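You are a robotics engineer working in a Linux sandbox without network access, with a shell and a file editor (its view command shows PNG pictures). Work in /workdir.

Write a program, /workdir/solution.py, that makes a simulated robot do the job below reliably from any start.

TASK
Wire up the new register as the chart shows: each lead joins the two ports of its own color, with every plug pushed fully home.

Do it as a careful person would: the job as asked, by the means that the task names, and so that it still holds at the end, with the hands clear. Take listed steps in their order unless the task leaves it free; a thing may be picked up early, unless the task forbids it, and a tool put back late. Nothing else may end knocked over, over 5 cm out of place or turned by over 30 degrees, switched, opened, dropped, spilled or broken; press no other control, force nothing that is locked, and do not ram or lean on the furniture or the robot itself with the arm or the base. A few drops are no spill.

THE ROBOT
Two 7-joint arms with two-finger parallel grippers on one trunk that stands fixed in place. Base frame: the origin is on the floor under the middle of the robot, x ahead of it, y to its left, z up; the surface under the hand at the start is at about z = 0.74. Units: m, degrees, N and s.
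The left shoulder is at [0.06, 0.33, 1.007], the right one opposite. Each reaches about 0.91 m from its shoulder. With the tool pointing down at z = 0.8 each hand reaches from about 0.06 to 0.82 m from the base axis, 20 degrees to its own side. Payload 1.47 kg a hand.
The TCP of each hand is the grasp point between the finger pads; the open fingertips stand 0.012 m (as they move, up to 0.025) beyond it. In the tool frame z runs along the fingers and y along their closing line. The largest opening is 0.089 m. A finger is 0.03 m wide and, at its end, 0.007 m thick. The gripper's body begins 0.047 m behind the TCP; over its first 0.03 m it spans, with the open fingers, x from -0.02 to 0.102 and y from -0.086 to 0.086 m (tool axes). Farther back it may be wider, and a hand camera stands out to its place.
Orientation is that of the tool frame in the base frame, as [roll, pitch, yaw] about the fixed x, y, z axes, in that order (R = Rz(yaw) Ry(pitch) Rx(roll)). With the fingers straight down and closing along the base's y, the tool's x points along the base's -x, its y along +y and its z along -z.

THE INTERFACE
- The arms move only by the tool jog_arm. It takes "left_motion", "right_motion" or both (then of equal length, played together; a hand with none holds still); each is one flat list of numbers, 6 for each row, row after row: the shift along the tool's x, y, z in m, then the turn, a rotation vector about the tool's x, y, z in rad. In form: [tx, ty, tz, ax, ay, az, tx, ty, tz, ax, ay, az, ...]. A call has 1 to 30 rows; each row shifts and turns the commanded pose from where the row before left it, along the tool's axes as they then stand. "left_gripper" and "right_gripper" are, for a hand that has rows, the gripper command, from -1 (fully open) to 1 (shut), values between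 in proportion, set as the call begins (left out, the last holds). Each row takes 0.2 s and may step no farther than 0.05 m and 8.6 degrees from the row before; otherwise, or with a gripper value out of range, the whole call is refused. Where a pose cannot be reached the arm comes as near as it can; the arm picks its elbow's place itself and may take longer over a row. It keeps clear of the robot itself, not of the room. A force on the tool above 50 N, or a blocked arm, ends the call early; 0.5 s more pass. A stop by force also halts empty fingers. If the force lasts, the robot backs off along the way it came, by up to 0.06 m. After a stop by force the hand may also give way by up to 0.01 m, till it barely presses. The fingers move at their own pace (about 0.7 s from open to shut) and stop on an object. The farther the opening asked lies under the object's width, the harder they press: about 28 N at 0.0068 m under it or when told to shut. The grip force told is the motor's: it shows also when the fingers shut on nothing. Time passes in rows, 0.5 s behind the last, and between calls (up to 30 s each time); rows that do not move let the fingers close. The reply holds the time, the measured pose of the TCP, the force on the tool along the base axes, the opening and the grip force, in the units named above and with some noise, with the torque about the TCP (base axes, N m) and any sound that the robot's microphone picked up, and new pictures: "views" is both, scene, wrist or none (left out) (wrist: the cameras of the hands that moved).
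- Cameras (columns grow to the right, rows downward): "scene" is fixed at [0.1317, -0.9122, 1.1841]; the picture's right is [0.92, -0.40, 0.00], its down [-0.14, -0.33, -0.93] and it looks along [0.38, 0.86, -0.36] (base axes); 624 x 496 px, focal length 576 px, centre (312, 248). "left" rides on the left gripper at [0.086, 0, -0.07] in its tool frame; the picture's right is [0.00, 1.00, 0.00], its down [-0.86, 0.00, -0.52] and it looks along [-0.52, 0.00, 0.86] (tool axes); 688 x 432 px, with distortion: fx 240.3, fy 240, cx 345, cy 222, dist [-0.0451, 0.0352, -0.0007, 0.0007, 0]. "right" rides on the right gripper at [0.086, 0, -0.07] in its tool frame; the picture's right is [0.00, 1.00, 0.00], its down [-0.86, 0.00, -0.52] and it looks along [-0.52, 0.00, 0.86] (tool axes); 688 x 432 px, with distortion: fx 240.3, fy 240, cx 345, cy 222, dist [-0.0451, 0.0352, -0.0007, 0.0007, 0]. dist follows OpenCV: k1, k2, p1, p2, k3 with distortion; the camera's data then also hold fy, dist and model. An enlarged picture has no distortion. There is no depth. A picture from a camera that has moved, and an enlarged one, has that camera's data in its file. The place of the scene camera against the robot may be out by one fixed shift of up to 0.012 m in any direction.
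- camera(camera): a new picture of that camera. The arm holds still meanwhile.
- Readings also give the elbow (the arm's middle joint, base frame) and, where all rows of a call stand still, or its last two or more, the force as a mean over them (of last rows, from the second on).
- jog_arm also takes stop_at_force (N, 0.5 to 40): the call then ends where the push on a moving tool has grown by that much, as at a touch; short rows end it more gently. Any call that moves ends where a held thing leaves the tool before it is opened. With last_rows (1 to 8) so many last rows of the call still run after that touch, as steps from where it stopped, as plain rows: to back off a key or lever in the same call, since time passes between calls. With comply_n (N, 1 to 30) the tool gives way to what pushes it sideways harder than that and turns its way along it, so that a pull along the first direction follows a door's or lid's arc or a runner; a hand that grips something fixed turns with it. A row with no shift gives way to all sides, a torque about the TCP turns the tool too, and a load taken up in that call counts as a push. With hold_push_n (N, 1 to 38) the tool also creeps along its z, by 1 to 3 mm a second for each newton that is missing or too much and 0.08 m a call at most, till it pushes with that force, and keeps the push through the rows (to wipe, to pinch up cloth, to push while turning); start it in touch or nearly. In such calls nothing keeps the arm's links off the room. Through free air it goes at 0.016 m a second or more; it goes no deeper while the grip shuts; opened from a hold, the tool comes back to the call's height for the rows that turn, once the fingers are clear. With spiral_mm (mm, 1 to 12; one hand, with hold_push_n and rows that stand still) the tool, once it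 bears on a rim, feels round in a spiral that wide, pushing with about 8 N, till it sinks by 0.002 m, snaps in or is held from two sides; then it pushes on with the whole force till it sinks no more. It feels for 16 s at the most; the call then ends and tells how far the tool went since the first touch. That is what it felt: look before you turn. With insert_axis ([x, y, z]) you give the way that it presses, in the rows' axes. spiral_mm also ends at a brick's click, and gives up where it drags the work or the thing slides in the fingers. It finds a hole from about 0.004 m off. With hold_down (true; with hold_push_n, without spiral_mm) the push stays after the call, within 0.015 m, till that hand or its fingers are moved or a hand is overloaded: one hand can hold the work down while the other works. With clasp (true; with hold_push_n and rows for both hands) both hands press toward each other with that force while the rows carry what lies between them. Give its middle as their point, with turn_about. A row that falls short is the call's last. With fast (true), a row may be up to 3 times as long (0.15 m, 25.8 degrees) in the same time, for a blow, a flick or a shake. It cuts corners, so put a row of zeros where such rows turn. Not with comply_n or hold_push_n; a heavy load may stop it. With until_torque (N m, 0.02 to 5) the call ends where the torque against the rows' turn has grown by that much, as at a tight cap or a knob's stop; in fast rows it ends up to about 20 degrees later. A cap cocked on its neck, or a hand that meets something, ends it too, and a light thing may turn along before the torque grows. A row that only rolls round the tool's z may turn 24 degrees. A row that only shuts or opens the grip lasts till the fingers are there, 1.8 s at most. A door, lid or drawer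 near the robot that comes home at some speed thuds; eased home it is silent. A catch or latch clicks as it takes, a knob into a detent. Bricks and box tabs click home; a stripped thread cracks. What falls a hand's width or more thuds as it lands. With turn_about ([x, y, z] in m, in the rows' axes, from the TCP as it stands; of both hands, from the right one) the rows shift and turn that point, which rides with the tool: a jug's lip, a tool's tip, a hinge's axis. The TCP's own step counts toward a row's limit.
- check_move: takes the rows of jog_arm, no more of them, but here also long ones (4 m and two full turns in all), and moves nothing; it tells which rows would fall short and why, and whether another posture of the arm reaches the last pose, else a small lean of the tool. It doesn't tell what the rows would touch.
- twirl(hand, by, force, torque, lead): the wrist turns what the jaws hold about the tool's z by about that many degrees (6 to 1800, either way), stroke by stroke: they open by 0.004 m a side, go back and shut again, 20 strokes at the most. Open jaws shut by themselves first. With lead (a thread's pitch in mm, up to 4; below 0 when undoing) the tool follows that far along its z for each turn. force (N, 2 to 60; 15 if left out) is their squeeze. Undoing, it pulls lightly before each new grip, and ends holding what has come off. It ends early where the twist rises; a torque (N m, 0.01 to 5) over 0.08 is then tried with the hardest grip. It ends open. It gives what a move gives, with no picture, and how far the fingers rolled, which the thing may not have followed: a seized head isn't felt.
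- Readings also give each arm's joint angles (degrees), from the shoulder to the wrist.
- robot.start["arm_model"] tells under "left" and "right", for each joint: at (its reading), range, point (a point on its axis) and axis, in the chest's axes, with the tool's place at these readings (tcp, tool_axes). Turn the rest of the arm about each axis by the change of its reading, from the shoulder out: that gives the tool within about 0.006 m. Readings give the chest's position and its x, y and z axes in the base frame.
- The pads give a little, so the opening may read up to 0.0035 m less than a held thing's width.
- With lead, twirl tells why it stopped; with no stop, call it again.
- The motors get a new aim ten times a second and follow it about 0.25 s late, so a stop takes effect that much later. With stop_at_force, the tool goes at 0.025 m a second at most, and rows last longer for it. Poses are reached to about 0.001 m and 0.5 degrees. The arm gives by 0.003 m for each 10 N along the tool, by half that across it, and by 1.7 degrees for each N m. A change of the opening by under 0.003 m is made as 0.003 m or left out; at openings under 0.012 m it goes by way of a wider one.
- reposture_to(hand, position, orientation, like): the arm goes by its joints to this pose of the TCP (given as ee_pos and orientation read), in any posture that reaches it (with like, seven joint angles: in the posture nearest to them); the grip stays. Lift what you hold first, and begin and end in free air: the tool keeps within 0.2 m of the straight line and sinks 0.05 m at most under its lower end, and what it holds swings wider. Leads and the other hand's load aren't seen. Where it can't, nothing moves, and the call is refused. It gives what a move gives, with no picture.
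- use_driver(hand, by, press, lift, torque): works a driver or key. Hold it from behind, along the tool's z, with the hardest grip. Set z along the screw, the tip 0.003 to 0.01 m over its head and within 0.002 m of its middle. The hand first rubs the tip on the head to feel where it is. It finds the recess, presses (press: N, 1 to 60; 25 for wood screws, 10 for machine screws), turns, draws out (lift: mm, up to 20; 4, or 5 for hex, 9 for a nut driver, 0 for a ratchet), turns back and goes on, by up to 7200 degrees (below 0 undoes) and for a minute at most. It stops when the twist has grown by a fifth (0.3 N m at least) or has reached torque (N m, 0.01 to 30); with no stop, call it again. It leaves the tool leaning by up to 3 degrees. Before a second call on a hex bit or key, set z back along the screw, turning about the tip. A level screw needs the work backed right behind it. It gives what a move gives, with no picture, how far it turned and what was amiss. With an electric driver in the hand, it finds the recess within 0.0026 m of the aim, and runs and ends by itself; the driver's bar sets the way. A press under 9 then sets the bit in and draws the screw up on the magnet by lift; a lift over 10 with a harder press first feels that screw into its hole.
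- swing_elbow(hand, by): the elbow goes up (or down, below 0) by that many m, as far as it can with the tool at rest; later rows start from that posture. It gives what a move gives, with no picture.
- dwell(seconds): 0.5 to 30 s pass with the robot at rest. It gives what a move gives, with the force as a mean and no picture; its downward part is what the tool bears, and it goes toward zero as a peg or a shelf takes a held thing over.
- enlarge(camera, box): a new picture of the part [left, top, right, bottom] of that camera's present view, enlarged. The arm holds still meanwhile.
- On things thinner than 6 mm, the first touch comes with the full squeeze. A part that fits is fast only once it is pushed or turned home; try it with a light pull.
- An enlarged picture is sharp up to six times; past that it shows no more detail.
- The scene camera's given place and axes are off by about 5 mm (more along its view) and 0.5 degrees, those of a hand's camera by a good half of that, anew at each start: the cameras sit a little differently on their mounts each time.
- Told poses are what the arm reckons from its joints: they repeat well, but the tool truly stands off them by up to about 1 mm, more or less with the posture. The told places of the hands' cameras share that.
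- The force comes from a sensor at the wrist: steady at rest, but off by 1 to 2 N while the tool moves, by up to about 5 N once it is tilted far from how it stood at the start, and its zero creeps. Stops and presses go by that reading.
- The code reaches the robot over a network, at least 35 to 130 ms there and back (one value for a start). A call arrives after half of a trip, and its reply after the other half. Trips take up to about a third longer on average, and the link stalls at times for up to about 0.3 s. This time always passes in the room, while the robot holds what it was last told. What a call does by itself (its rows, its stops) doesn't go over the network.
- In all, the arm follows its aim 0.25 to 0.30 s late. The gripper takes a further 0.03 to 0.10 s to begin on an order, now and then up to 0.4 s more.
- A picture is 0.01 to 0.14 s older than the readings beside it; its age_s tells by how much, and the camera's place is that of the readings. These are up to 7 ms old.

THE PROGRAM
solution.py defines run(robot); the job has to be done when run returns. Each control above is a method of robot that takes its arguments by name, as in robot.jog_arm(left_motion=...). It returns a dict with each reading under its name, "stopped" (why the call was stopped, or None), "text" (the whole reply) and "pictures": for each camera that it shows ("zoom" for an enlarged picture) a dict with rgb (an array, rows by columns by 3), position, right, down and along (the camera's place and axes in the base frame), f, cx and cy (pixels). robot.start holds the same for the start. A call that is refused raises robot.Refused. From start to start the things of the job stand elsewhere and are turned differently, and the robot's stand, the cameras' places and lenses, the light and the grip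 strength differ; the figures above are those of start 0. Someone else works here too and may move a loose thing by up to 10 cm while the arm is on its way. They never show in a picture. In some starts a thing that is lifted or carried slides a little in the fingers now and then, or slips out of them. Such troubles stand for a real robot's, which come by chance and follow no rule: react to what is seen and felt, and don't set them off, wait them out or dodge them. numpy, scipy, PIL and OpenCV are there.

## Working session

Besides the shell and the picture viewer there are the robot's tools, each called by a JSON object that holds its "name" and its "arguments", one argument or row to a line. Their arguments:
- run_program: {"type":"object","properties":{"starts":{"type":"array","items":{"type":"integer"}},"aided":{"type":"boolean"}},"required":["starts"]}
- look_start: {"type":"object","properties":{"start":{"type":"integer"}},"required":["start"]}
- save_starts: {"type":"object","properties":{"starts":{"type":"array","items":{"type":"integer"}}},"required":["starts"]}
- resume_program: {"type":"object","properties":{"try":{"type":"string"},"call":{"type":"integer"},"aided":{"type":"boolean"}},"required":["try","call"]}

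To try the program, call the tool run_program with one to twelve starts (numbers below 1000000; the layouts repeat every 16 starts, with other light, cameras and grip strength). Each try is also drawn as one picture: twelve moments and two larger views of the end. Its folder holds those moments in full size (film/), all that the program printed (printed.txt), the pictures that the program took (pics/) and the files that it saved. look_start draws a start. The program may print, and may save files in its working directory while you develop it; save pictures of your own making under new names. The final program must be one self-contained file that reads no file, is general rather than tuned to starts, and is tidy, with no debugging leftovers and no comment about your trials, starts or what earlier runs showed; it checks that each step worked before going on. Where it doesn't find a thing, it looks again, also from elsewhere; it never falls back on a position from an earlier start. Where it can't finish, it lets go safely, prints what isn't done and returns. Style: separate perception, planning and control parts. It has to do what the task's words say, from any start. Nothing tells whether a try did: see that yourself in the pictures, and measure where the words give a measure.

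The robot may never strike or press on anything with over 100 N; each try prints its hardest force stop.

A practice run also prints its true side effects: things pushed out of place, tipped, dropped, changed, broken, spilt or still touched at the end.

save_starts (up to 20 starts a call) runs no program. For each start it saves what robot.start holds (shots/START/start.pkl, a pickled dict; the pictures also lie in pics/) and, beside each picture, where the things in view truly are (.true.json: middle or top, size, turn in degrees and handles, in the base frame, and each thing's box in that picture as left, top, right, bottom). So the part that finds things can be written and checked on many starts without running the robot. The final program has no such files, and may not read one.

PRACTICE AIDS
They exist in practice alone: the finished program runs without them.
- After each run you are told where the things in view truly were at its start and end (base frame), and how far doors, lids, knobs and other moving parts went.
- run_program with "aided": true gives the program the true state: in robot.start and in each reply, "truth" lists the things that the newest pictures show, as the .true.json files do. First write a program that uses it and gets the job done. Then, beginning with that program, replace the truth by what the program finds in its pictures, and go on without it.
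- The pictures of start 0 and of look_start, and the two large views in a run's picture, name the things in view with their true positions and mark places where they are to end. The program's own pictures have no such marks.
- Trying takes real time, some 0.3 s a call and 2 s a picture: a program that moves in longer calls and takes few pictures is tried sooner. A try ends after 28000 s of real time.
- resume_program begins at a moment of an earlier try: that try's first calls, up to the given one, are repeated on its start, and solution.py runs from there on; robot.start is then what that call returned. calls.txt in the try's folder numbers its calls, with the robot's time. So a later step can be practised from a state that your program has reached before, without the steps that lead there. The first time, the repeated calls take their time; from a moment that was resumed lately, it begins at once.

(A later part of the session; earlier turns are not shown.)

```bash
cd /workdir && cat src/40_plan.py | tail -n +401
```

```text
        if index + 3 < len(plug.cable):
            grips += cable_grips(plug.cable, index, 0.2 + 0.04 * index)
    return grips


def dragging_grips(row, plug):
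    """Places near the devices at which the shut fingers can be set on a plug or its cable."""
    places = [(0.8 + 0.04 * index, plug.cable[index]) for index in range(3, min(len(plug.cable), 48), 4)]
    if not plug.is_hidden:
        places += [(20 * abs(along), plug.pose.ahead(along).p) for along in np.linspace(-HALF_BODY, HALF_BODY, 5)]
    finger_ends = grid(np.linspace(-1, 1, 11) * FINGER_HALF_WIDTH, np.linspace(-1.4, 1.4, 11) * FINGER_THICKNESS)
    for (cost, place), back in itertools.product(places, (0, 0.008, 0.016)):
        grip = Grip(Pose(place, row.R).ahead(-back), 0, tilt=5, rise=0, spare=0)
        area = grip.spot.at_height(TABLE_Z).apply(finger_ends)
        if row.local(place)[0] > -LANE and has_room(row, grip) and not plug.table.is_at_seated_plug(area):
            yield replace(grip, cost=cost + 40 * back + 6 * plug.table.overhung(area, plug.colour))


def usable(row, plug, grips):
    """Those of the grips that the hand has room for, with the cost of what lies in their way."""
    for grip in skewed_grips(row, plug, grips):
        grip, cost = best_entry(row, plug, grip)
        if cost < BLOCKED and is_over_table(row, grip.spot.p):
            yield replace(grip, cost=grip.cost + cost)


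# ----------------------------------------------------------------------------
# Planning: places
# ----------------------------------------------------------------------------

def mate_of(thing, things):
    return next((other for other in things if other.colour == thing.colour and other is not thing), None)


def of_colour(things, colour):
    return [thing for thing in things if thing.colour == colour]


def port_side(port, ports):
    """1 for the left one of a colour's two ports, -1 for the right one."""
    return 1 if port.pose.p[1] > mate_of(port, ports).pose.p[1] else -1


def end_side(plug, plugs):
    """1 if the plug is the left end of its lead's loop, looking the way that it points, else -1."""
    def leftness(end, other):
        headings = np.unwrap(azimuth(np.diff(end.cable, axis=0)), period=360)
        bend = np.clip((headings[-1] - headings[0]) / 150, -1, 1) if len(headings) else 0
        return bend - (np.clip(end.pose.local(other.pose.p)[1] / 0.03, -1, 1) if other else 0)

    mate = mate_of(plug, plugs)
    return 1 if leftness(plug, mate) > (leftness(mate, plug) if mate else 0) else -1


def outwardness(row, port):
    return abs(row.local(port.pose.p)[1])


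def lies_astray(row, plug, ports):
    """Whether a lead lies on the other half of the table than its ports."""
    home = np.mean([row.local(port.pose.p)[1] for port in of_colour(ports, plug.colour)])
    return np.sign(home) * row.local(bend_of(plug))[1] < -0.1


def overhang(row, place):
    """How far a place lies beyond the table's edge, or nearly so."""
    return max(0, -row.local(place)[0] - TABLE_DEPTH + 0.03)


def loop_depth(anchor, place):
    """How far from the devices a lead can reach that has one plug in this port and the other one at this place."""
    x, y, _ = anchor.pose.local(place)
    return (np.sqrt(max((LEAD_LENGTH + 2 * HALF_BODY) ** 2 - y ** 2, 0)) - x) / 2


def turn_into(port, ports, pose):
    """The turn that lines a plug up with its port and leaves the lead in a plain loop."""
    bias = 45 * port_side(port, ports)
    return -(wrap(pose.yaw - port.pose.yaw - bias) + bias)


def insertion(plug, grip, port, ports, kind=Insertion):
    """A lead's first plug goes low round the bend, and its second one as high as the cable lets it."""
    job = kind(plug, grip, plug.pose, port.seat, turn_into(port, ports, plug.pose), port=port)
    anchor = mate_of(port, ports)
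    if not anchor.filled:
        return replace(job, pivot=bend_of(plug) if len(plug.cable) > 30 else None)
    span = max(np.linalg.norm(place - anchor.pose.p) for place in (plug.pose.p, port.pose.ahead(-LANE).p))
    height = np.sqrt(max((0.8 * LEAD_LENGTH) ** 2 - span ** 2, 0))
    return replace(job, rise=np.clip(height, HOVER, HIGH_CARRY) - HOVER)


def handovers(row, plug, grip, port, ports):
    """The ways to pass a plug on, near the inner one of its lead's ports. The other hand takes its rear half."""
    inner = min(of_colour(ports, port.colour), key=lambda own: outwardness(row, own))
    for depth, across in ((0.11, 0), (0.13, 0.06), (0.13, -0.06)):
        meeting = inner.pose @ Pose(np.array([-depth, across, HOVER]))
        flat = Plug(plug.colour, meeting.at_height(TABLE_Z + SHAPES[plug.colour].height / 2))
        rear_grip = Grip(flat.pose.ahead(-0.013), flat.section[0], tilt=13, rise=-0.004, spare=grip.spare)
        for onward in with_hands(row, Insertion(flat, rear_grip, flat.pose, port.seat, 0, port=port)):
            side, turned = other_side(onward.side), turn_into(port, ports, plug.pose)
            giving = Handover(plug, grip, plug.pose, meeting.rolled(-45 * OUTWARD[side]), turned, onward=onward)
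            yield from (replace(job, cost=(job.cost + onward.cost) / 2 + abs(across))
                        for job in with_hands(row, giving) if job.side == side)


def pressings(row, port):
    """The ways to take a plug that is in its port by its rear half, the easiest first."""
    grip = Grip(port.seat.ahead(-0.014), SHAPES[port.colour].width, tilt=5, rise=PORT_Z - TABLE_Z - 0.008)
    return list(with_hands(row, Insertion(Plug(port.colour, port.seat), grip, port.seat, port.seat, 0, port=port)))


def cable_course(plug, port, ports):
    """Points along the line on which a lead will roughly lie once this plug is in its port."""
    anchor = mate_of(port, ports)
    corners = [port.pose.p, port.pose.ahead(-0.07).p, bend_of(plug)]
    if anchor.filled:
        half_span = np.linalg.norm(port.pose.p - anchor.pose.p) / 2
        reach = 0.04 + np.sqrt(max((LEAD_LENGTH / 2 - 0.015) ** 2 - half_span ** 2, 0))
        corners[2:] = [port.pose.toward(anchor.pose, 0.5).ahead(-reach).p, anchor.pose.ahead(-0.07).p]
    return np.vstack([np.linspace(start, end, 20) for start, end in zip(corners, corners[1:])])


def crowding(place, course):
    """From 1 for a plug right under a cable's course to 0 for one well off it."""
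    return np.exp(-(np.linalg.norm((course - place)[:, :2], axis=1).min() / 0.035) ** 2)


def has_slack(job, anchor):
    """Whether a lead, which may have a plug in this port, is long enough for a move."""
    if not anchor.filled or not job.grip.is_on_cable:
        return True
    collar, grip = anchor.seat.ahead(-HALF_BODY - COLLAR).p, job.grip
    length = LEAD_LENGTH - 0.05 - grip.way
    ends = grip.spot.ahead(-DRAW), job.target @ job.start.inverse() @ grip.spot
    return all(np.linalg.norm(end.p - collar) < max(length, np.linalg.norm(grip.spot.p - collar)) for end in ends)


def clutter_at(tables, colour, pose):
    """How much of the room for a plug at this pose, and for the fingers round it, other leads take up."""
    table = nearest_table(tables, pose.p)
    around = grid(np.arange(-0.04, 0.036, 0.004), np.arange(-0.028, 0.0281, 0.004), CABLE)
    return table.at(table.others[colour], Pose(pose.at_height(TABLE_Z).p, turn("z", pose.yaw)).apply(around)).mean()


def shift_to_free_place(row, tables, colour, pose):
    """The level shift that takes a held plug to a near place where it can be laid down."""
    _, y, z = row.local(pose.p)
    places = row.apply(grid(np.arange(-0.22, -0.089, 0.02), y + np.arange(-0.08, 0.081, 0.02), z)).reshape(-1, 3)
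    return min(places - pose.p, key=lambda way: 3 * clutter_at(tables, colour, pose.moved(way)) + np.linalg.norm(way))


def nearby_places(row, plug, port, ports, step):
    """Places about a step from a plug that keep its lead on the table: (cost, pose, the turn to get there)."""
    anchor, bend, whole_turn = mate_of(port, ports), bend_of(plug), turn_into(port, ports, plug.pose)
    _, across, height = row.local(plug.pose.p)
    for x, y in itertools.product(np.arange(-0.24, -0.089, 0.025), across + np.arange(-0.21, 0.211, 0.03)):
        spot = row.apply([x, y, height])
        distance = np.linalg.norm(spot - plug.pose.p)
        if anchor.filled and np.linalg.norm(spot - anchor.pose.p) > 0.8 * LEAD_LENGTH:
            continue
        for turned in np.array([0, 0.4, 0.7, 1]) * whole_turn:
            pose = Pose(spot, plug.pose.turned(turned).R)
            if anchor.filled:
                excess = loop_depth(anchor, spot) - 0.23
            else:
                excess = overhang(row, pose.apply(plug.pose.local(bend))) - overhang(row, bend)
            if distance > 0.03 or abs(turned) > 30:
                cost = 5 * abs(distance - step) + abs(turned) / 300 + 5 * max(0, x + 0.125) + 15 * max(0, excess)
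                yield cost, pose, turned


def resting_places(row, plug, port, ports, tables, places):
    """The freest of these places from which a hand could plug the plug in: (that job, the turn to get there)."""
    places = [(cost + 12 * clutter_at(tables, plug.colour, pose), pose, turned) for cost, pose, turned in places
              if abs(row.local(pose.p)[1]) < TABLE_HALF_LENGTH - 0.07]
    ranked = []
    for cost, pose, turned in sorted(places, key=lambda place: place[0]):
        moved = replace(plug, pose=pose, cable=plug.cable[:0])
        grip = body_grip(moved, tilt=5)
        jobs = with_hands(row, insertion(moved, grip, port, ports)) if has_room(row.ahead(-0.015), grip) else []
        for job in itertools.islice(jobs, 1):
            ranked.append((cost + job.cost, job, turned))
        if len(ranked) == 60:
            break
    return [(job, turned) for _, job, turned in sorted(ranked, key=lambda entry: entry[0])]


# ----------------------------------------------------------------------------
# Planning: what to do next
# ----------------------------------------------------------------------------

class Planner:
    """Chooses jobs, and remembers what went wrong. `is_possible` tells whether an arm can follow a job's path.

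    Jobs are offered as options (cost, jobs), to which each job adds its own cost. The cheapest possible one is done.
    """

    MOVING_COST = 1.3
    DRAGGING_COST = 2.5

    def __init__(self, row, ports, is_possible):
        self.row, self.ports, self.is_possible = row, ports, is_possible
        self.jobs_tried, self.failed = 0, []
        self.on_their_sides = {}  # by colour, the place of a plug that was felt to lie on its side
        self.strays = {}  # for each stray lead's colour, how far to the side of the robot it first lay
        self.detours, self.setbacks_in_a_row = Counter(), Counter()

    def note(self, job, setback):
        colour = job.plug.colour
        self.jobs_tried += 1
        self.setbacks_in_a_row[colour] = self.setbacks_in_a_row[colour] + 1 if setback else 0
        job = replace(job, plug=replace(job.plug, table=None))
        if setback or isinstance(job, Drag):  # a drag has failed if it is called for again at the same place
            self.failed.append(job)
        if isinstance(setback, LiesOtherwise):
            self.on_their_sides[colour] = None if job.plug.on_side else job.plug.pose.p
        elif setback or not isinstance(job, (Insertion, Handover)):
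            self.detours[colour] += 1

    def is_begun(self, colour):
        return any(port.filled for port in of_colour(self.ports, colour))

    def is_on_side(self, plug):
        """Whether a plug was felt to lie on its side, and has stayed put or still looks so."""
        place = self.on_their_sides.get(plug.colour)
        return place is not None and bool(plug.on_side or np.linalg.norm(place - plug.pose.p) < 0.02)

    def needs_towing(self, colour):
        return colour in self.strays and not self.is_begun(colour)

    def port_for(self, plug):
        """The outer one of a lead's ports comes first, so that the middle of the table stays open."""
        free = [port for port in of_colour(self.ports, plug.colour) if not port.filled]
        return max(free, key=lambda port: outwardness(self.row, port))

    def with_failures(self, grips):
        """The grips, each of which costs more the more often it has failed."""
        return [replace(grip, cost=grip.cost + 1.2 * sum(old.grip.is_near(grip) for old in self.failed) ** 1.5)
                for grip in grips]

    def grips(self, plug, grips):
        return self.with_failures(usable(self.row, plug, grips))

    def inserting_options(self, plug, port):
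        reach = SECOND_TOW if any(map(self.is_begun, self.strays)) else FIRST_TOW
        kind = functools.partial(Tow, reach=reach) if self.needs_towing(plug.colour) else Insertion
        for grip in self.grips(plug, inserting_grips(plug, backing_cost=0.2 if kind is Insertion else 0.8)):
            for job in with_hands(self.row, insertion(plug, grip, port, self.ports, kind)):
                failures = sum(getattr(old, "port", None) is port and old.side == job.side for old in self.failed)
                yield grip.cost + 0.2 * failures, [job]

    def passing_options(self, plug, port):
        for grip in self.grips(plug, passing_grips(plug)):
            yield grip.cost, handovers(self.row, plug, grip, port, self.ports)

    def moving_options(self, plug, port, tables):
        """Moves to a place nearby, the farther the more has been tried."""
        @functools.cache
        def places():
            nearby = nearby_places(self.row, plug, port, self.ports, 0.03 * min(self.detours[plug.colour], 4))
            ranked = resting_places(self.row, plug, port, self.ports, tables, nearby)[:12]
            return list(itertools.islice((place for place in ranked if self.is_possible(place[0])), 3))

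        def jobs(grip):
            for number, (following, turned) in enumerate(places()):
                for job in with_hands(self.row, PlugMove(plug, grip, plug.pose, following.start, turned)):
                    if has_slack(job, mate_of(port, self.ports)):
                        yield replace(job, cost=0.3 * job.cost + 0.2 * number)

        return [(self.MOVING_COST + grip.cost, jobs(grip)) for grip in self.grips(plug, moving_grips(plug))]

    def dragging_options(self, plug):
        for grip in self.with_failures(dragging_grips(self.row, plug)):
            job = Drag(plug, grip, grip.spot, grip.spot.ahead(-DRAG), 0)
            yield self.DRAGGING_COST + grip.cost, with_hands(self.row, job)

    def hauling_options(self, plug, port):
        for grip in self.grips(plug, moving_grips(plug)):
            _, y, height = self.row.local(grip.spot.p)
            toward = self.row.local(mate_of(port, self.ports).pose.p)[1] - y
            for share in (0.5, 0.2, 0.8):
                target = Pose(self.row.apply([-0.13, y + share * toward, height]), grip.spot.R)
                yield grip.cost, with_hands(self.row, Haul(plug, grip, grip.spot, target, 0))

    def order_cost(self, plug, port, plugs):
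        """What speaks against taking this plug next.

        A lead with one plug in cannot slide off the table, so first plugs go first. Stray leads come next, the one
        farther from the robot first, while the way along the devices is still open. The second plugs follow, from the
        back to the front.
        """
        cost = 0.4 * self.detours[plug.colour] + self.setbacks_in_a_row[plug.colour]
        if not self.is_begun(plug.colour):
            cost += 1.5 * (end_side(plug, plugs) != port_side(port, self.ports))
        if self.needs_towing(plug.colour):
            return cost + (10 if self.strays[plug.colour] == max(self.strays.values()) else 14)
        if plug.colour in self.strays:
            return cost + 6
        course, depth = cable_course(plug, port, self.ports), -self.row.local(plug.pose.p)[0]
        cost += 2 * sum(crowding(other.pose.p, course) for other in plugs
                        if other.colour != plug.colour and other.colour not in self.strays)
        cost += min(100 * covered_length(plug), 1)
        return cost + (20 + 8 * depth if self.is_begun(plug.colour) else -3 * depth)

    def options(self, plug, plugs, tables):
        plug.on_side = self.is_on_side(plug)
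        port = self.port_for(plug)
        if plug.is_hidden and not is_over_table(self.row, plug.pose.ahead(0.03).p):
            options = self.hauling_options(plug, port)
        else:
            options = [*self.moving_options(plug, port, tables), *self.inserting_options(plug, port),
                       *self.passing_options(plug, port), *self.dragging_options(plug)]
        order_cost = self.order_cost(plug, port, plugs)
        return [(order_cost + cost, jobs) for cost, jobs in options]

    def cheapest(self, options):
        """The cheapest job that is possible. Of those that are much alike, only a few are tried."""
        numbers, tried = itertools.count(), Counter()
        heap = sorted((cost, next(numbers), jobs) for cost, jobs in options)
        while heap:
            cost, _, entry = heapq.heappop(heap)
            if not isinstance(entry, PlugMove):
                for job in entry:
                    heapq.heappush(heap, (cost + job.cost, next(numbers), job))
                continue
            kind = entry.plug.colour, entry.side, entry.reaching_turn > 0, *np.round(entry.target.p / 0.05)
            tried[kind] += 1
            if tried[kind] <= 2 and self.is_possible(entry):
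                return entry
        return None

    def choose(self, plugs, tables):
        """The next job, or None."""
        for plug in plugs:
            if not self.is_begun(plug.colour) and lies_astray(self.row, plug, self.ports):
                self.strays.setdefault(plug.colour, abs(plug.pose.p[1]))
        return self.cheapest(option for plug in plugs for option in self.options(plug, plugs, tables))
```

```bash
cd /workdir && sed -n 178,262p src/50_control.py; cat dev/res.py dev/build.sh dev/v.py dev/rs.py
```

```text
    goals = {side: overview_pose(row, side, shift) for side in SIDES}
    if not arms.follow({side: path(arm) for side, arm in arms.arm.items()}, WIDE_OPEN):
        for arm in arms.arm.values():
            get_clear(arm, row)
        arms.follow({side: path(arm) for side, arm in arms.arm.items()}, WIDE_OPEN)
    for side, arm in arms.arm.items():
        joints = arm.read("joint angles")
        distance, degrees = arm.pose.gap_to(goals[side])
        if arm.easy_posture is None:
            arm.easy_posture = joints
        if distance > 0.02 or degrees > 8 or np.abs(joints - arm.easy_posture).max() > 30:
            arm.reposture(goals[side])


def look_over_table(arms, row, ports, shift):
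    go_to_overview(arms, row, shift)
    return map_table([arm.view(arm.picture()) for arm in arms.arm.values()], row, ports)


def take_stock(arms, row, ports, overview):
    """Maps the table. A port whose plug shows neither in this overview nor in the next counts as empty again."""
    tables = look_over_table(arms, row, ports, OVERVIEWS[overview])
    doubtful = [port for port in ports if port.filled and not holds_plug(tables, port)]
    if not doubtful:
        return tables
    tables = look_over_table(arms, row, ports, OVERVIEWS[(overview + 1) % len(OVERVIEWS)])
    for port in doubtful:
        port.filled = holds_plug(tables, port)
    return look_over_table(arms, row, ports, OVERVIEWS[overview])


def look_at_grip(arm, row, ports, job):
    """The job, with its plug and its grip as the hand that hovers over them sees them."""
    plug, grip = job.plug, job.grip
    table = TableMap(arm.view(arm.enlarged(grip.spot.apply(grid((-0.075, 0.10), (-0.05, 0.05))))), row, ports)
    if grip.is_on_cable:
        shift = piece_shift(table, plug.colour, grip.piece)
        if shift is not None:
            return replace(job, plug=replace(plug, table=table), start=job.start.moved(shift),
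                           grip=replace(grip, spot=grip.spot.moved(shift), piece=grip.piece + shift))
    else:
        for seen in sorted(find_plugs([table], plug.colour, 2), key=lambda seen: seen.pose.gap_to(plug.pose)):
            if np.all(np.less(seen.pose.gap_to(plug.pose), (0.02, 25))):
                start = seen.pose.at_height(TABLE_Z + plug.section[1] / 2)
                return replace(job, plug=replace(seen, on_side=plug.on_side), start=start,
                               grip=replace(grip, spot=start @ job.start.inverse() @ grip.spot))
    raise Setback("it is no longer where it lay")


def home_in(arm, row, ports, job):
    """Looks and shifts till the hand is right over the grip, and checks that the fingers have room."""
    for _ in range(3):
        aim, job = job.grip.spot, look_at_grip(arm, row, ports, job)
        grip, in_the_way = best_entry(row.ahead(0.003), job.plug, job.grip)
        if abs(aim.local(grip.spot.p)[1]) > 0.007 and has_room(row, grip):
            arm.follow([grip.tool.moved(HOVER * Z)])
            continue
        if in_the_way > min(2 + 1.5 * grip.cost, BLOCKED - 1):
            break
        if not grip.is_on_cable and is_hemmed_in(job.plug, grip):
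            grip.rise = max(grip.rise, CABLE + 0.0005)
            grip.spare = 0.005 if isinstance(job, Insertion) else grip.spare
        return replace(job, grip=grip)
    raise Setback("there is no room for the fingers")


def look_at_held_plug(arm, colour, held, *places):
    """A view of the plug in the fingers and of these places, and the plug's pose in the tool's frame or None."""
    expected = arm.pose @ held
    round_the_plug = expected.ahead(-0.003).apply(body_corners((0.02, 0.014), -0.009))
    view = arm.view(arm.enlarged(np.vstack([round_the_plug, *places])))
    plug = measure_held_plug(view, colour, expected)
    return view, plug and arm.pose.inverse() @ plug


def look_at_port(arm, port, held):
    """Measures the port, if need be from beside where it was expected. Returns the held plug as seen, or None."""
    for across in (0, 0.01, -0.01):
        guess = replace(port, pose=port.pose.moved(across * port.pose.R[:, 1]))
        if across:
            arm.feel_along([guess.seat.ahead(-STAND_OFF) @ held.inverse()], TOUCH)
        view, seen = look_at_held_plug(arm, port.colour, held, guess.pose.p + 0.02 * Z)
        pose = measure_port(view, guess, SHAPES[port.colour].width)
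        if pose:
            port.pose = pose
"""res.py run:call:rounds ... [extra.py] : builds solution.py so that it goes on from those calls of earlier tries."""
import sys, pickle, base64, subprocess, numpy as np
st = pickle.load(open('/workdir/shots/0/start.pkl', 'rb'))
st = {k: v for k, v in st.items() if k not in ('text', 'truth')}
st['pictures'] = {c: {k: v for k, v in p.items() if k != 'rgb'} for c, p in st['pictures'].items()}
B, extra = {}, ''
for a in sys.argv[1:]:
    if a.endswith('.py'): extra += open(a).read(); continue
    run, call, rounds = a.split(':'); run = run.replace('_', '_start')
    D = pickle.load(open(f'/workdir/runs/{run}/dump.pkl', 'rb'))
    S = [d for k, n, d in D if k == 'survey'][0]
    filled = [d for k, n, d in D if k == 'loose_plugs' and n <= int(call) + 3][-1]['filled']
    B[run.split('start')[1]] = S, filled, ([d for k, n, d in D if k == 'easy'] or [{}])[0], int(rounds)
blob = base64.b64encode(pickle.dumps((B, st))).decode()
open('/tmp/resume.py', 'w').write(f'''
import base64, os, re
def _resume(robot):
    global MOST_JOBS
    B, st = pickle.loads(base64.b64decode("{blob}"))
    S, filled, easy, MOST_JOBS = B[re.search(r'start(\\d+)', os.getcwd()).group(1)]
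    for p in st['pictures'].values(): p['rgb'] = np.zeros((432, 688, 3), 'u1')
    now, robot.start = robot.start, st
    arms = Arms(robot); arms.readings = robot.dwell(seconds=0.5)
    for c, m in arms.arm.items(): m.mount, m.gains = np.r_[S['cal'][c][0], 0][:4], S['cal'][c][1]; m.easy_posture = easy.get(c)
    row = Pose(*S['row']); ports = [Port(c, Pose(p, R), f, 22.0) for (c, p, R), f in zip(S['ports'], filled)]
    _DUMP.append(('survey', 0, S)); _DUMP.append(('easy', 0, easy))
    return arms, row, ports
def _run(robot):
    arms, row, ports = _resume(robot)
    wire_up(arms, row, ports)
    print('open ports', [p.colour for p in ports if not p.filled])
''' + extra)
subprocess.run(['/workdir/dev/build.sh', '/tmp/resume.py'])
#!/bin/bash
# build.sh [clean] [extra file]
cd /workdir
if [ "$1" = clean ]; then cat src/*.py > solution.py; else cat src/*.py dev/debug.py $1 > solution.py; fi
python -c "import solution" && rm -rf __pycache__ && wc -l solution.py
import sys; sys.path.insert(0,'/workdir/dev')
from lib import *
# v.py cols run:round:y ...  crops of the overview maps round y (base frame, mm)
ims=[]; S=2.8/int(sys.argv[1])
for a in sys.argv[2:]:
    run,k,y=a.split(':'); run=run.replace('_','_start'); n=rounds(run)[int(k)]
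    row,ports,T=scene(run,n)
    d=[d for kk,m,d in dump(run) if kk=='loose_plugs' and m==n][0]
    im=drawplugs(mapimage(T),T[0],[Plug(c,Pose(p,R),o,cable=cb) for c,p,R,o,cb in d['plugs']])
    c=int(T[0].frame.local([0.5,int(y)/1000,0.74])[1]*1000); c=min(max(c,220),im.shape[1]-220)
    im=np.ascontiguousarray(im[::-1,c-220:c+220][:,::-1])
    ims.append(label(cv2.resize(im,None,fx=S,fy=S),a))
sheet(ims,int(sys.argv[1]))
import sys,re,glob
for r in [g for a in sys.argv[1:] for g in sorted(glob.glob('/workdir/runs/'+a+'*'))]:
    L=open(r+'/log.txt').read().split('choose_job:')[1:]
    out=[]
    for i,b in enumerate(L):
        h=b.split('\n')[0]
        m=re.match(r' (\w+) ([a-z]+)\[.*?(SIDE|HIDDEN)? (body|CABLE).*-> (\w+)',h)
        if not m: out.append('-'); continue
        n=len(re.findall('push_home:',b)); sb=re.search(r'do_job: SETBACK (.*)',b)
        k={'Drag':'d','Haul':'Hl','Insertion':'','Tow':'T','PlugMove':'m'}.get(m.group(5),m.group(5)[:2])+('r' if m.group(3)=='SIDE' else '')+('c' if m.group(4)=='CABLE' else '')
        s=sb.group(1) if sb else ''
        s='' if not s else '!'+next((v for kk,v in {'go in':'in','room':'room','side':'side','clean':'hold','held back':'back','slipped':'slip','came down':'down','longer':'gone','over it':'over','askew':'askew'}.items() if kk in s),s)
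        e=re.search(r'take_hold: entry (-?\d+)',b) or re.search(r' e(-?\d+) c',h); k+=f'<{e.group(1)}>' if e and int(e.group(1)) else ''
        out.append((f'[{i}]' if i%5==0 and i else '')+m.group(2)[0].upper()+k+(str(n) if n>1 else '')+s)
    print(r.split('/')[-1][4:].replace('start',''),' '.join(out))
```

```bash
cd /workdir && python dev/rs.py 052 053 && ls runs/053* && cat runs/053*/log.txt | head -40
```

```text
161 Y W R G Bmc [5]BT B<20>!in Bmc B Omc [10]OT Omc O W Gmc [15]Y R<-20> G
164 Y<-20> W<-50> R G BT [5]B!side OT O<20> Bmc!room Bmc [10]Bmc Bmc B<-20>!hold Bmc B [15]Y<-20> R G Wmc W<-20>!in [20]W
171 Y W R G BT [5]Bmc B<40> OT<-20>!back Omc OT<20> [10]Omc O<20> W<40> R Ymc [15]Y Gmc G!gone G!gone G!gone [20]G!gone G!gone G!gone Gmc G<20>
172 Y R W G<30> BT [5]B<50> OT<60> O Y G!back [10]G!hold Wmc W R G!back [15]Gmc G!back Gmc G!side GHar!back [20]GHar<30>
177 Y W R G Bmc!down [5]Bmc!down OT Omc O Bmc [10]Bmc BT<-30> B W<20> R [15]Y - - - - - - - -
180 Y<-20> W<-50> R!hold G R [5]BT B!side Omc Bmrc!back B!gone [10]B!gone Bmc!gone OT O B!gone [15]Bmc!gone B!gone Bmc!gone Bmc!gone Y [20]R W Bmc!gone GHlc!gone Bmc!gone [25]GHlc!back B!side BHar!the other hand did not get hold of it B!hold GHlc [30]G<80>!hold Gmc!down BHar!hold Gmc!down G<-20>!side [35]GHar<-30> Bmc B
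187 Y W R G BT [5]Bmc B<40>!hold B<40>!hold Bmc B<60> [10]Omc Omc OT Omc O<20> [15]Y Gmc G W<-50> R
188 Y R W G<30> BT [5]Bmc Bmc B OT<60> O [10]W R Gm<80>!room Y Gm<50>!room [15]Gm<50>!room Gm<50>!room Gm<50>!room Gm<50>!room Gm<50>!room [20]Gm<50>!room Gm<50>!back - Gm<50>!room - [25]Gm<50>!room Gm<50>!room Gm<50>!room Gm<50>!room - [30]Gm<50>!room - Gm<50>!room Gm<50>!room Gm<50>!room [35]Gm<50>!room - Gm<50>!room Gm<50>!room Gm<50>!room - Gm<50>!room - Gm<50>!room Gm<50>!room - Gm<50>!room - Gm<50>!room
189 Y R<-20> G W BT [5]Bmc Bmc Bmc B OT [10]Omc O Y W<-60> G<-30> [15]R
205 Y R<-20> G W BT [5]Bmc B<80>!hold Bm<50>!back B!back B!back [10]B GT!side OT O GHar [15]Gmc!down Gmc!room Gmc!down Gmc!room Y [20]W<40> R - - - [25]Gmc!gone - - - - - - - Gmc!gone - - - Gmc!gone - - - Gmc!room - - - [45]Gmc!room - - - Gmc!gone - - - Gmc!gone - - - Gmc!gone - - - Gmc!gone - - - [65]Gmc!room - - - - - - - Gmc!gone - - - Gmc!room - - - Gmc!gone - - - [85]Gmc!gone - - - Gmc!gone - - - Gmc!gone - - - Gmc!gone - - - Gmc!gone
177 Gd G<30>
calls.txt
dump.pkl
film
film.png
log.txt
pics
printed.txt
solution.py
truth.txt
   #1 t862.8 dwe0 L [403.4, 171.8, 1007.6] [-179.9, -15.8, 0.0] F[-0.4, 0.4, 1.2] w89.0 q[-28.0, -46.0, 46.0, 141.0, 32.0, 62.0, -1.0] R [400.9, -367.1, 1009.4] [-179.8, -15.9, -0.2] F[0.5, 0.1, -0.2] w89.0 q[20.0, -43.0, -22.0, 148.0, -18.0, 57.0, 9.0] {'seconds': 0.5}  
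   #2 t864.6 jog6 L [402.3, 172.1, 1009.0] [-179.9, -15.8, 0.0] F[-0.3, 0.3, 1.0] w89.0 q[-28.0, -46.0, 46.0, 141.0, 32.0, 62.0, -1.0] R [400.5, -368.1, 1009.2] [-180.0, -16.3, -0.2] F[0.4, 0.0, -0.3] w89.0 q[19.0, -44.0, -22.0, 149.0, -18.0, 57.0, 9.0] {'left_gripper': -1.0, 'right_gripper': -1.0}  
   #3 camera {'camera': 'left'} [(432, 688, 3)]
   #4 camera {'camera': 'right'} [(432, 688, 3)]
look_over_table:  (0.9s)
loose_plugs: green[535.0, -141.0]h97 filled g11 y11 y11 w11 w11 o11 o11 b11 r11 r11 b11 (0.3s)
   #5 check every row is in reach 0.8s
choose_job: right green[535.0, -141.0]h97 body[535.0, -141.0] t5 e0 c0.00 -> Drag [460.0, -140.0]h-0 turns 180 0 cost 0.18 (0.1s)
   #6 t872.4 jog28 L [320.0, 501.3, 1006.4] [-180.0, -0.5, -0.3] F[-0.4, 0.0, 0.7] w89.0 q[-45.0, -34.0, 9.0, 140.0, 6.0, 72.0, -39.0] R [532.3, -141.3, 828.9] [-179.7, 4.8, 179.9] F[0.1, 0.0, -0.2] w0.0 q[56.0, 19.0, -34.0, 123.0, 14.0, 38.0, -167.0] {'right_gripper': np.float64(1.0)}  
   #7 t875.5 jog2 R [532.8, -141.2, 775.7] [179.9, 5.0, 179.8] F[-0.1, 0.1, 0.9] w0.0 q[48.0, 25.0, -26.0, 124.0, 17.0, 30.0, -169.0] {'stop_at_force': 4.0}  stopped in row 2 (right hand): the force on the tool changed by as much as was asked; the commanded pose now lies on the row's line, as far along as the tool got
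   #8 t876.5 jog1 R [532.8, -141.3, 775.7] [179.9, 4.9, 179.8] F[0.5, -0.1, 0.1] w0.0 {'stop_at_force': 4.0}  stopped in row 1 (right hand): the force on the tool changed by as much as was asked; the commanded pose now lies on the row's line, as far along as the tool got
   #9 t877.5 jog1 R [532.9, -141.2, 775.8] [179.9, 4.9, 179.9] F[0.2, 0.2, -0.2] w0.0 {'stop_at_force': 4.0}  stopped in row 1 (right hand): the force on the tool changed by as much as was asked; the commanded pose now lies on the row's line, as far along as the tool got
   #10 t878.5 jog1 R [533.0, -141.2, 775.8] [179.9, 4.9, 179.8] F[0.4, -0.1, -0.2] w0.0 {'stop_at_force': 4.0}  stopped in row 1 (right hand): the force on the tool changed by as much as was asked; the commanded pose now lies on the row's line, as far along as the tool got
   #11 t880.2 jog6 R [510.4, -140.7, 774.4] [179.8, 5.5, 179.7] F[2.4, -0.7, 5.6] w0.0 q[50.0, 22.0, -26.0, 129.0, 15.0, 27.0, -167.0] {'hold_push_n': 6.0}  
   #12 t881.6 jog6 R [506.0, -140.5, 774.2] [179.8, 5.2, 179.8] F[-0.3, 0.4, 0.9] w0.0 q[50.0, 21.0, -25.0, 130.0, 15.0, 27.0, -167.0] {'hold_push_n': 6.0}  stopped in row 4 (right hand): the force on the tool passed its limit at 50 N (the readings are from after the stop); the commanded pose is now the measured one
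   #13 t883.4 jog6 R [482.2, -140.5, 768.4] [179.7, 5.4, 179.8] F[0.3, -0.1, -0.1] w0.0 q[52.0, 19.0, -25.0, 135.0, 14.0, 24.0, -165.0] {'hold_push_n': 6.0}  
   #14 t884.3 jog2 R [475.6, -141.1, 832.8] [179.7, 5.5, 179.7] F[0.2, -0.1, -0.5] w0.0 q[55.0, 8.0, -30.0, 135.0, 3.0, 33.0, -157.0]   
do_job: OK (0.1s)
   #15 t890.3 jog27 L [401.8, 172.0, 1009.5] [-179.9, -15.9, -0.2] F[-0.3, 0.8, 1.2] w89.0 q[-29.0, -47.0, 46.0, 141.0, 33.0, 62.0, -2.0] R [401.5, -366.6, 1009.0] [180.0, -15.7, -0.2] F[0.2, 0.6, -0.2] w89.0 q[2.0, -40.0, -8.0, 149.0, -5.0, 55.0, -2.0] {'left_gripper': -1.0, 'right_gripper': -1.0}  
   #16 camera {'camera': 'left'} [(432, 688, 3)]
   #17 camera {'camera': 'right'} [(432, 688, 3)]
look_over_table:  (0.9s)
loose_plugs: green[520.0, -153.0]h95 filled g11 y11 y11 w11 w11 o11 o11 b11 r11 r11 b11 (0.3s)
   #18 check every row is in reach 0.9s
choose_job: left green[520.0, -153.0]h95 body[521.0, -158.0] t5 e20 c0.44 -> Insertion [584.0, -122.0]h-0 turns -85 -95 cost 0.69 (0.4s)
   #19 t897.2 jog18 L [522.3, -161.1, 832.8] [-179.7, 4.9, -84.6] F[-0.4, 0.4, 0.5] w27.5 q[-112.0, -61.0, 139.0, 56.0, 32.0, 77.0, -50.0] R [320.2, -500.7, 1007.1] [180.0, -0.3, 0.1] F[0.4, 0.2, -0.3] w89.0 q[-4.0, -36.0, -23.0, 140.0, -14.0, 74.0, -20.0] {'left_gripper': np.float64(0.371)}  
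   #20 enlarge {'camera': 'left', 'box': [260, 90, 440, 291]} [(433, 688, 3)]
look_at_grip: green[522.0, -147.0]h95 obs 1.07 moved [6.4, -2.4, 0.0] [0.0, 0.0, -0.7] (0.7s)
   #21 t899.1 jog2 L [519.7, -123.0, 806.1] [179.9, 5.0, -85.2] F[-0.2, 0.3, 0.4] w22.4 q[-109.0, -56.0, 139.0, 71.0, 32.0, 69.0, -56.0] {'left_gripper': np.float64(0.483)}  
   #22 t901.1 jog1 L [520.7, -124.7, 770.6] [179.9, 5.0, -85.7] F[-0.3, 0.1, 0.6] w22.4 {'stop_at_force': 4.0}  
   #23 t902.8 jog1 L [522.1, -153.1, 770.7] [179.9, 5.0, -85.3] F[-0.7, 0.5, 0.4] w22.4 {'stop_at_force': 6.0}  
   #24 t903.6 jog1 L [522.7, -153.6, 770.8] [179.9, 4.9, -85.3] F[-1.5, 0.6, 0.4] w22.4 {'stop_at_force': 4.0}  
   #25 t905.6 jog2 L [522.9, -154.0, 770.8] [180.0, 5.0, -85.3] F[-0.9, 0.8, 2.4] w17.9 q[-112.0, -64.0, 141.0, 61.0, 34.0, 70.0, -52.0] {'left_gripper': 1.0}  
   #26 enlarge {'camera': 'left', 'box': [301, 212, 393, 322]} [(433, 688, 3)]
measure_held_plug: [-0.0, 0.2, 0.1] [-0.0, -0.4, -0.0] (0.5s)
held_truth: [([0.522, -0.148, 0.746], 90, [0.74, 0.751])]
take_hold: entry 30 w 0.0179 z 0.7708 [-4.9, 0.0, 25.8] [-180.0, -5.0, -180.0] (0.6s)
   #27 t911.4 jog5 L [519.0, -98.9, 835.4] [179.9, 5.0, -85.3] F[-0.4, 0.2, 0.1] w17.9 q[-107.0, -50.0, 136.0, 77.0, 31.0, 69.0, -58.0] {'stop_at_force': 6.0}  
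   #28 t930.4 jog25 L [538.2, -121.5, 800.7] [179.9, 5.1, 179.7] F[-0.5, 0.6, 0.8] w17.9 q[-116.0, -48.0, 152.0, 80.0, 21.0, 53.0, -147.0] {'stop_at_force': 6.0}  
   #29 enlarge {'camera': 'left', 'box': [301, 212, 393, 358]} [(433, 688, 3)]
```

```bash
cd /workdir && python dev/v.py 2 052_177:16:-140 052_188:14:-140 052_205:22:-140 052_171:17:-140
```

```text
(no output)
```

View /tmp/a.png

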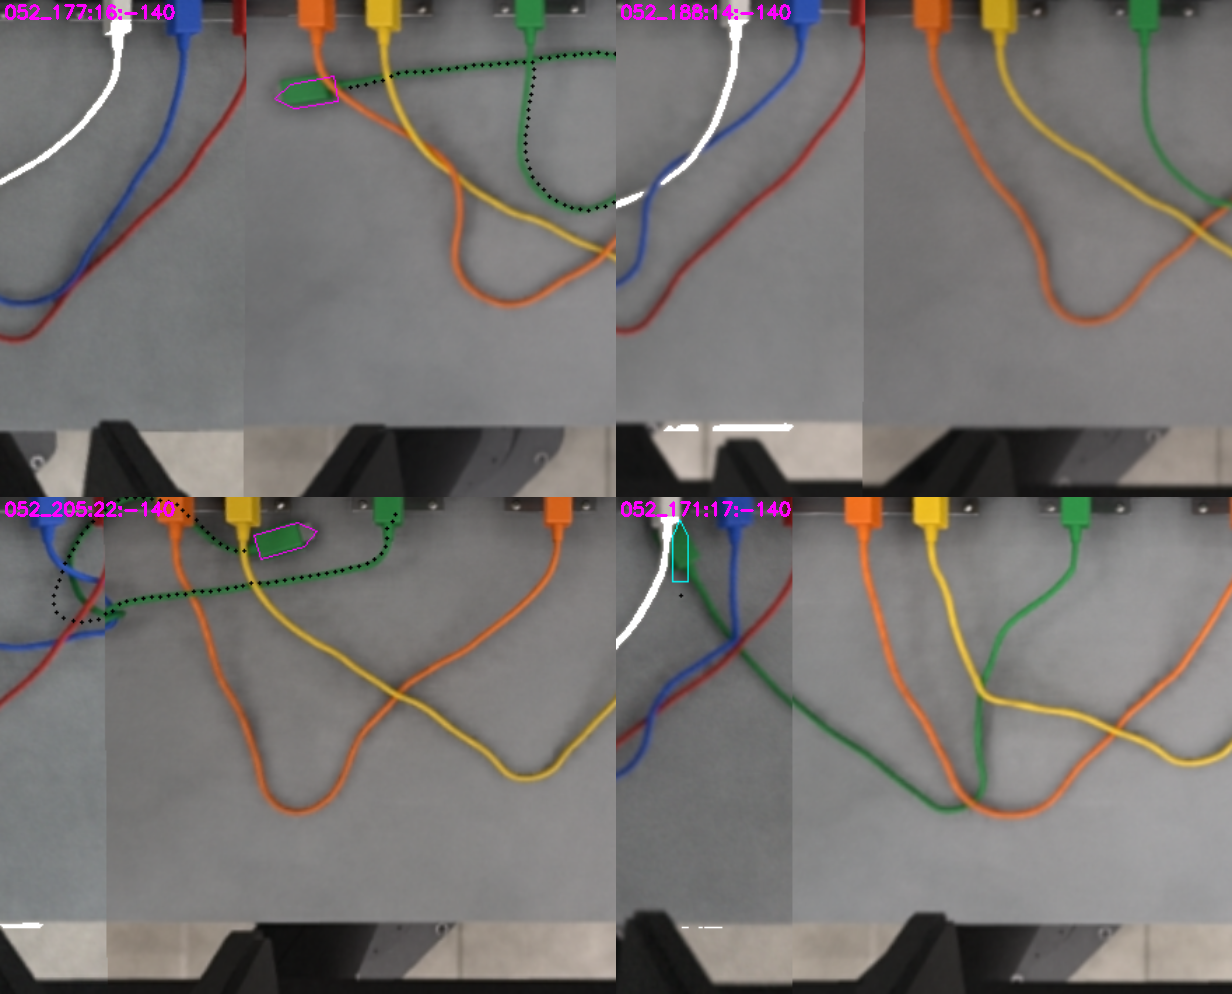

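```bash
cd /workdir && python dev/v.py 2 052_177:16:-330 052_188:14:-400 052_205:14:-140 052_177:6:-250; grep -n "CABLE_STEP" src/30_plugs.py | head -3
```

```text
202:CABLE_STEP = 0.006
206:    """Follows a cable backward from a pose on it, also under other cables. Points are CABLE_STEP apart."""
210:    while len(points) < min(LEAD_LENGTH / CABLE_STEP, last_seen + 8):
```

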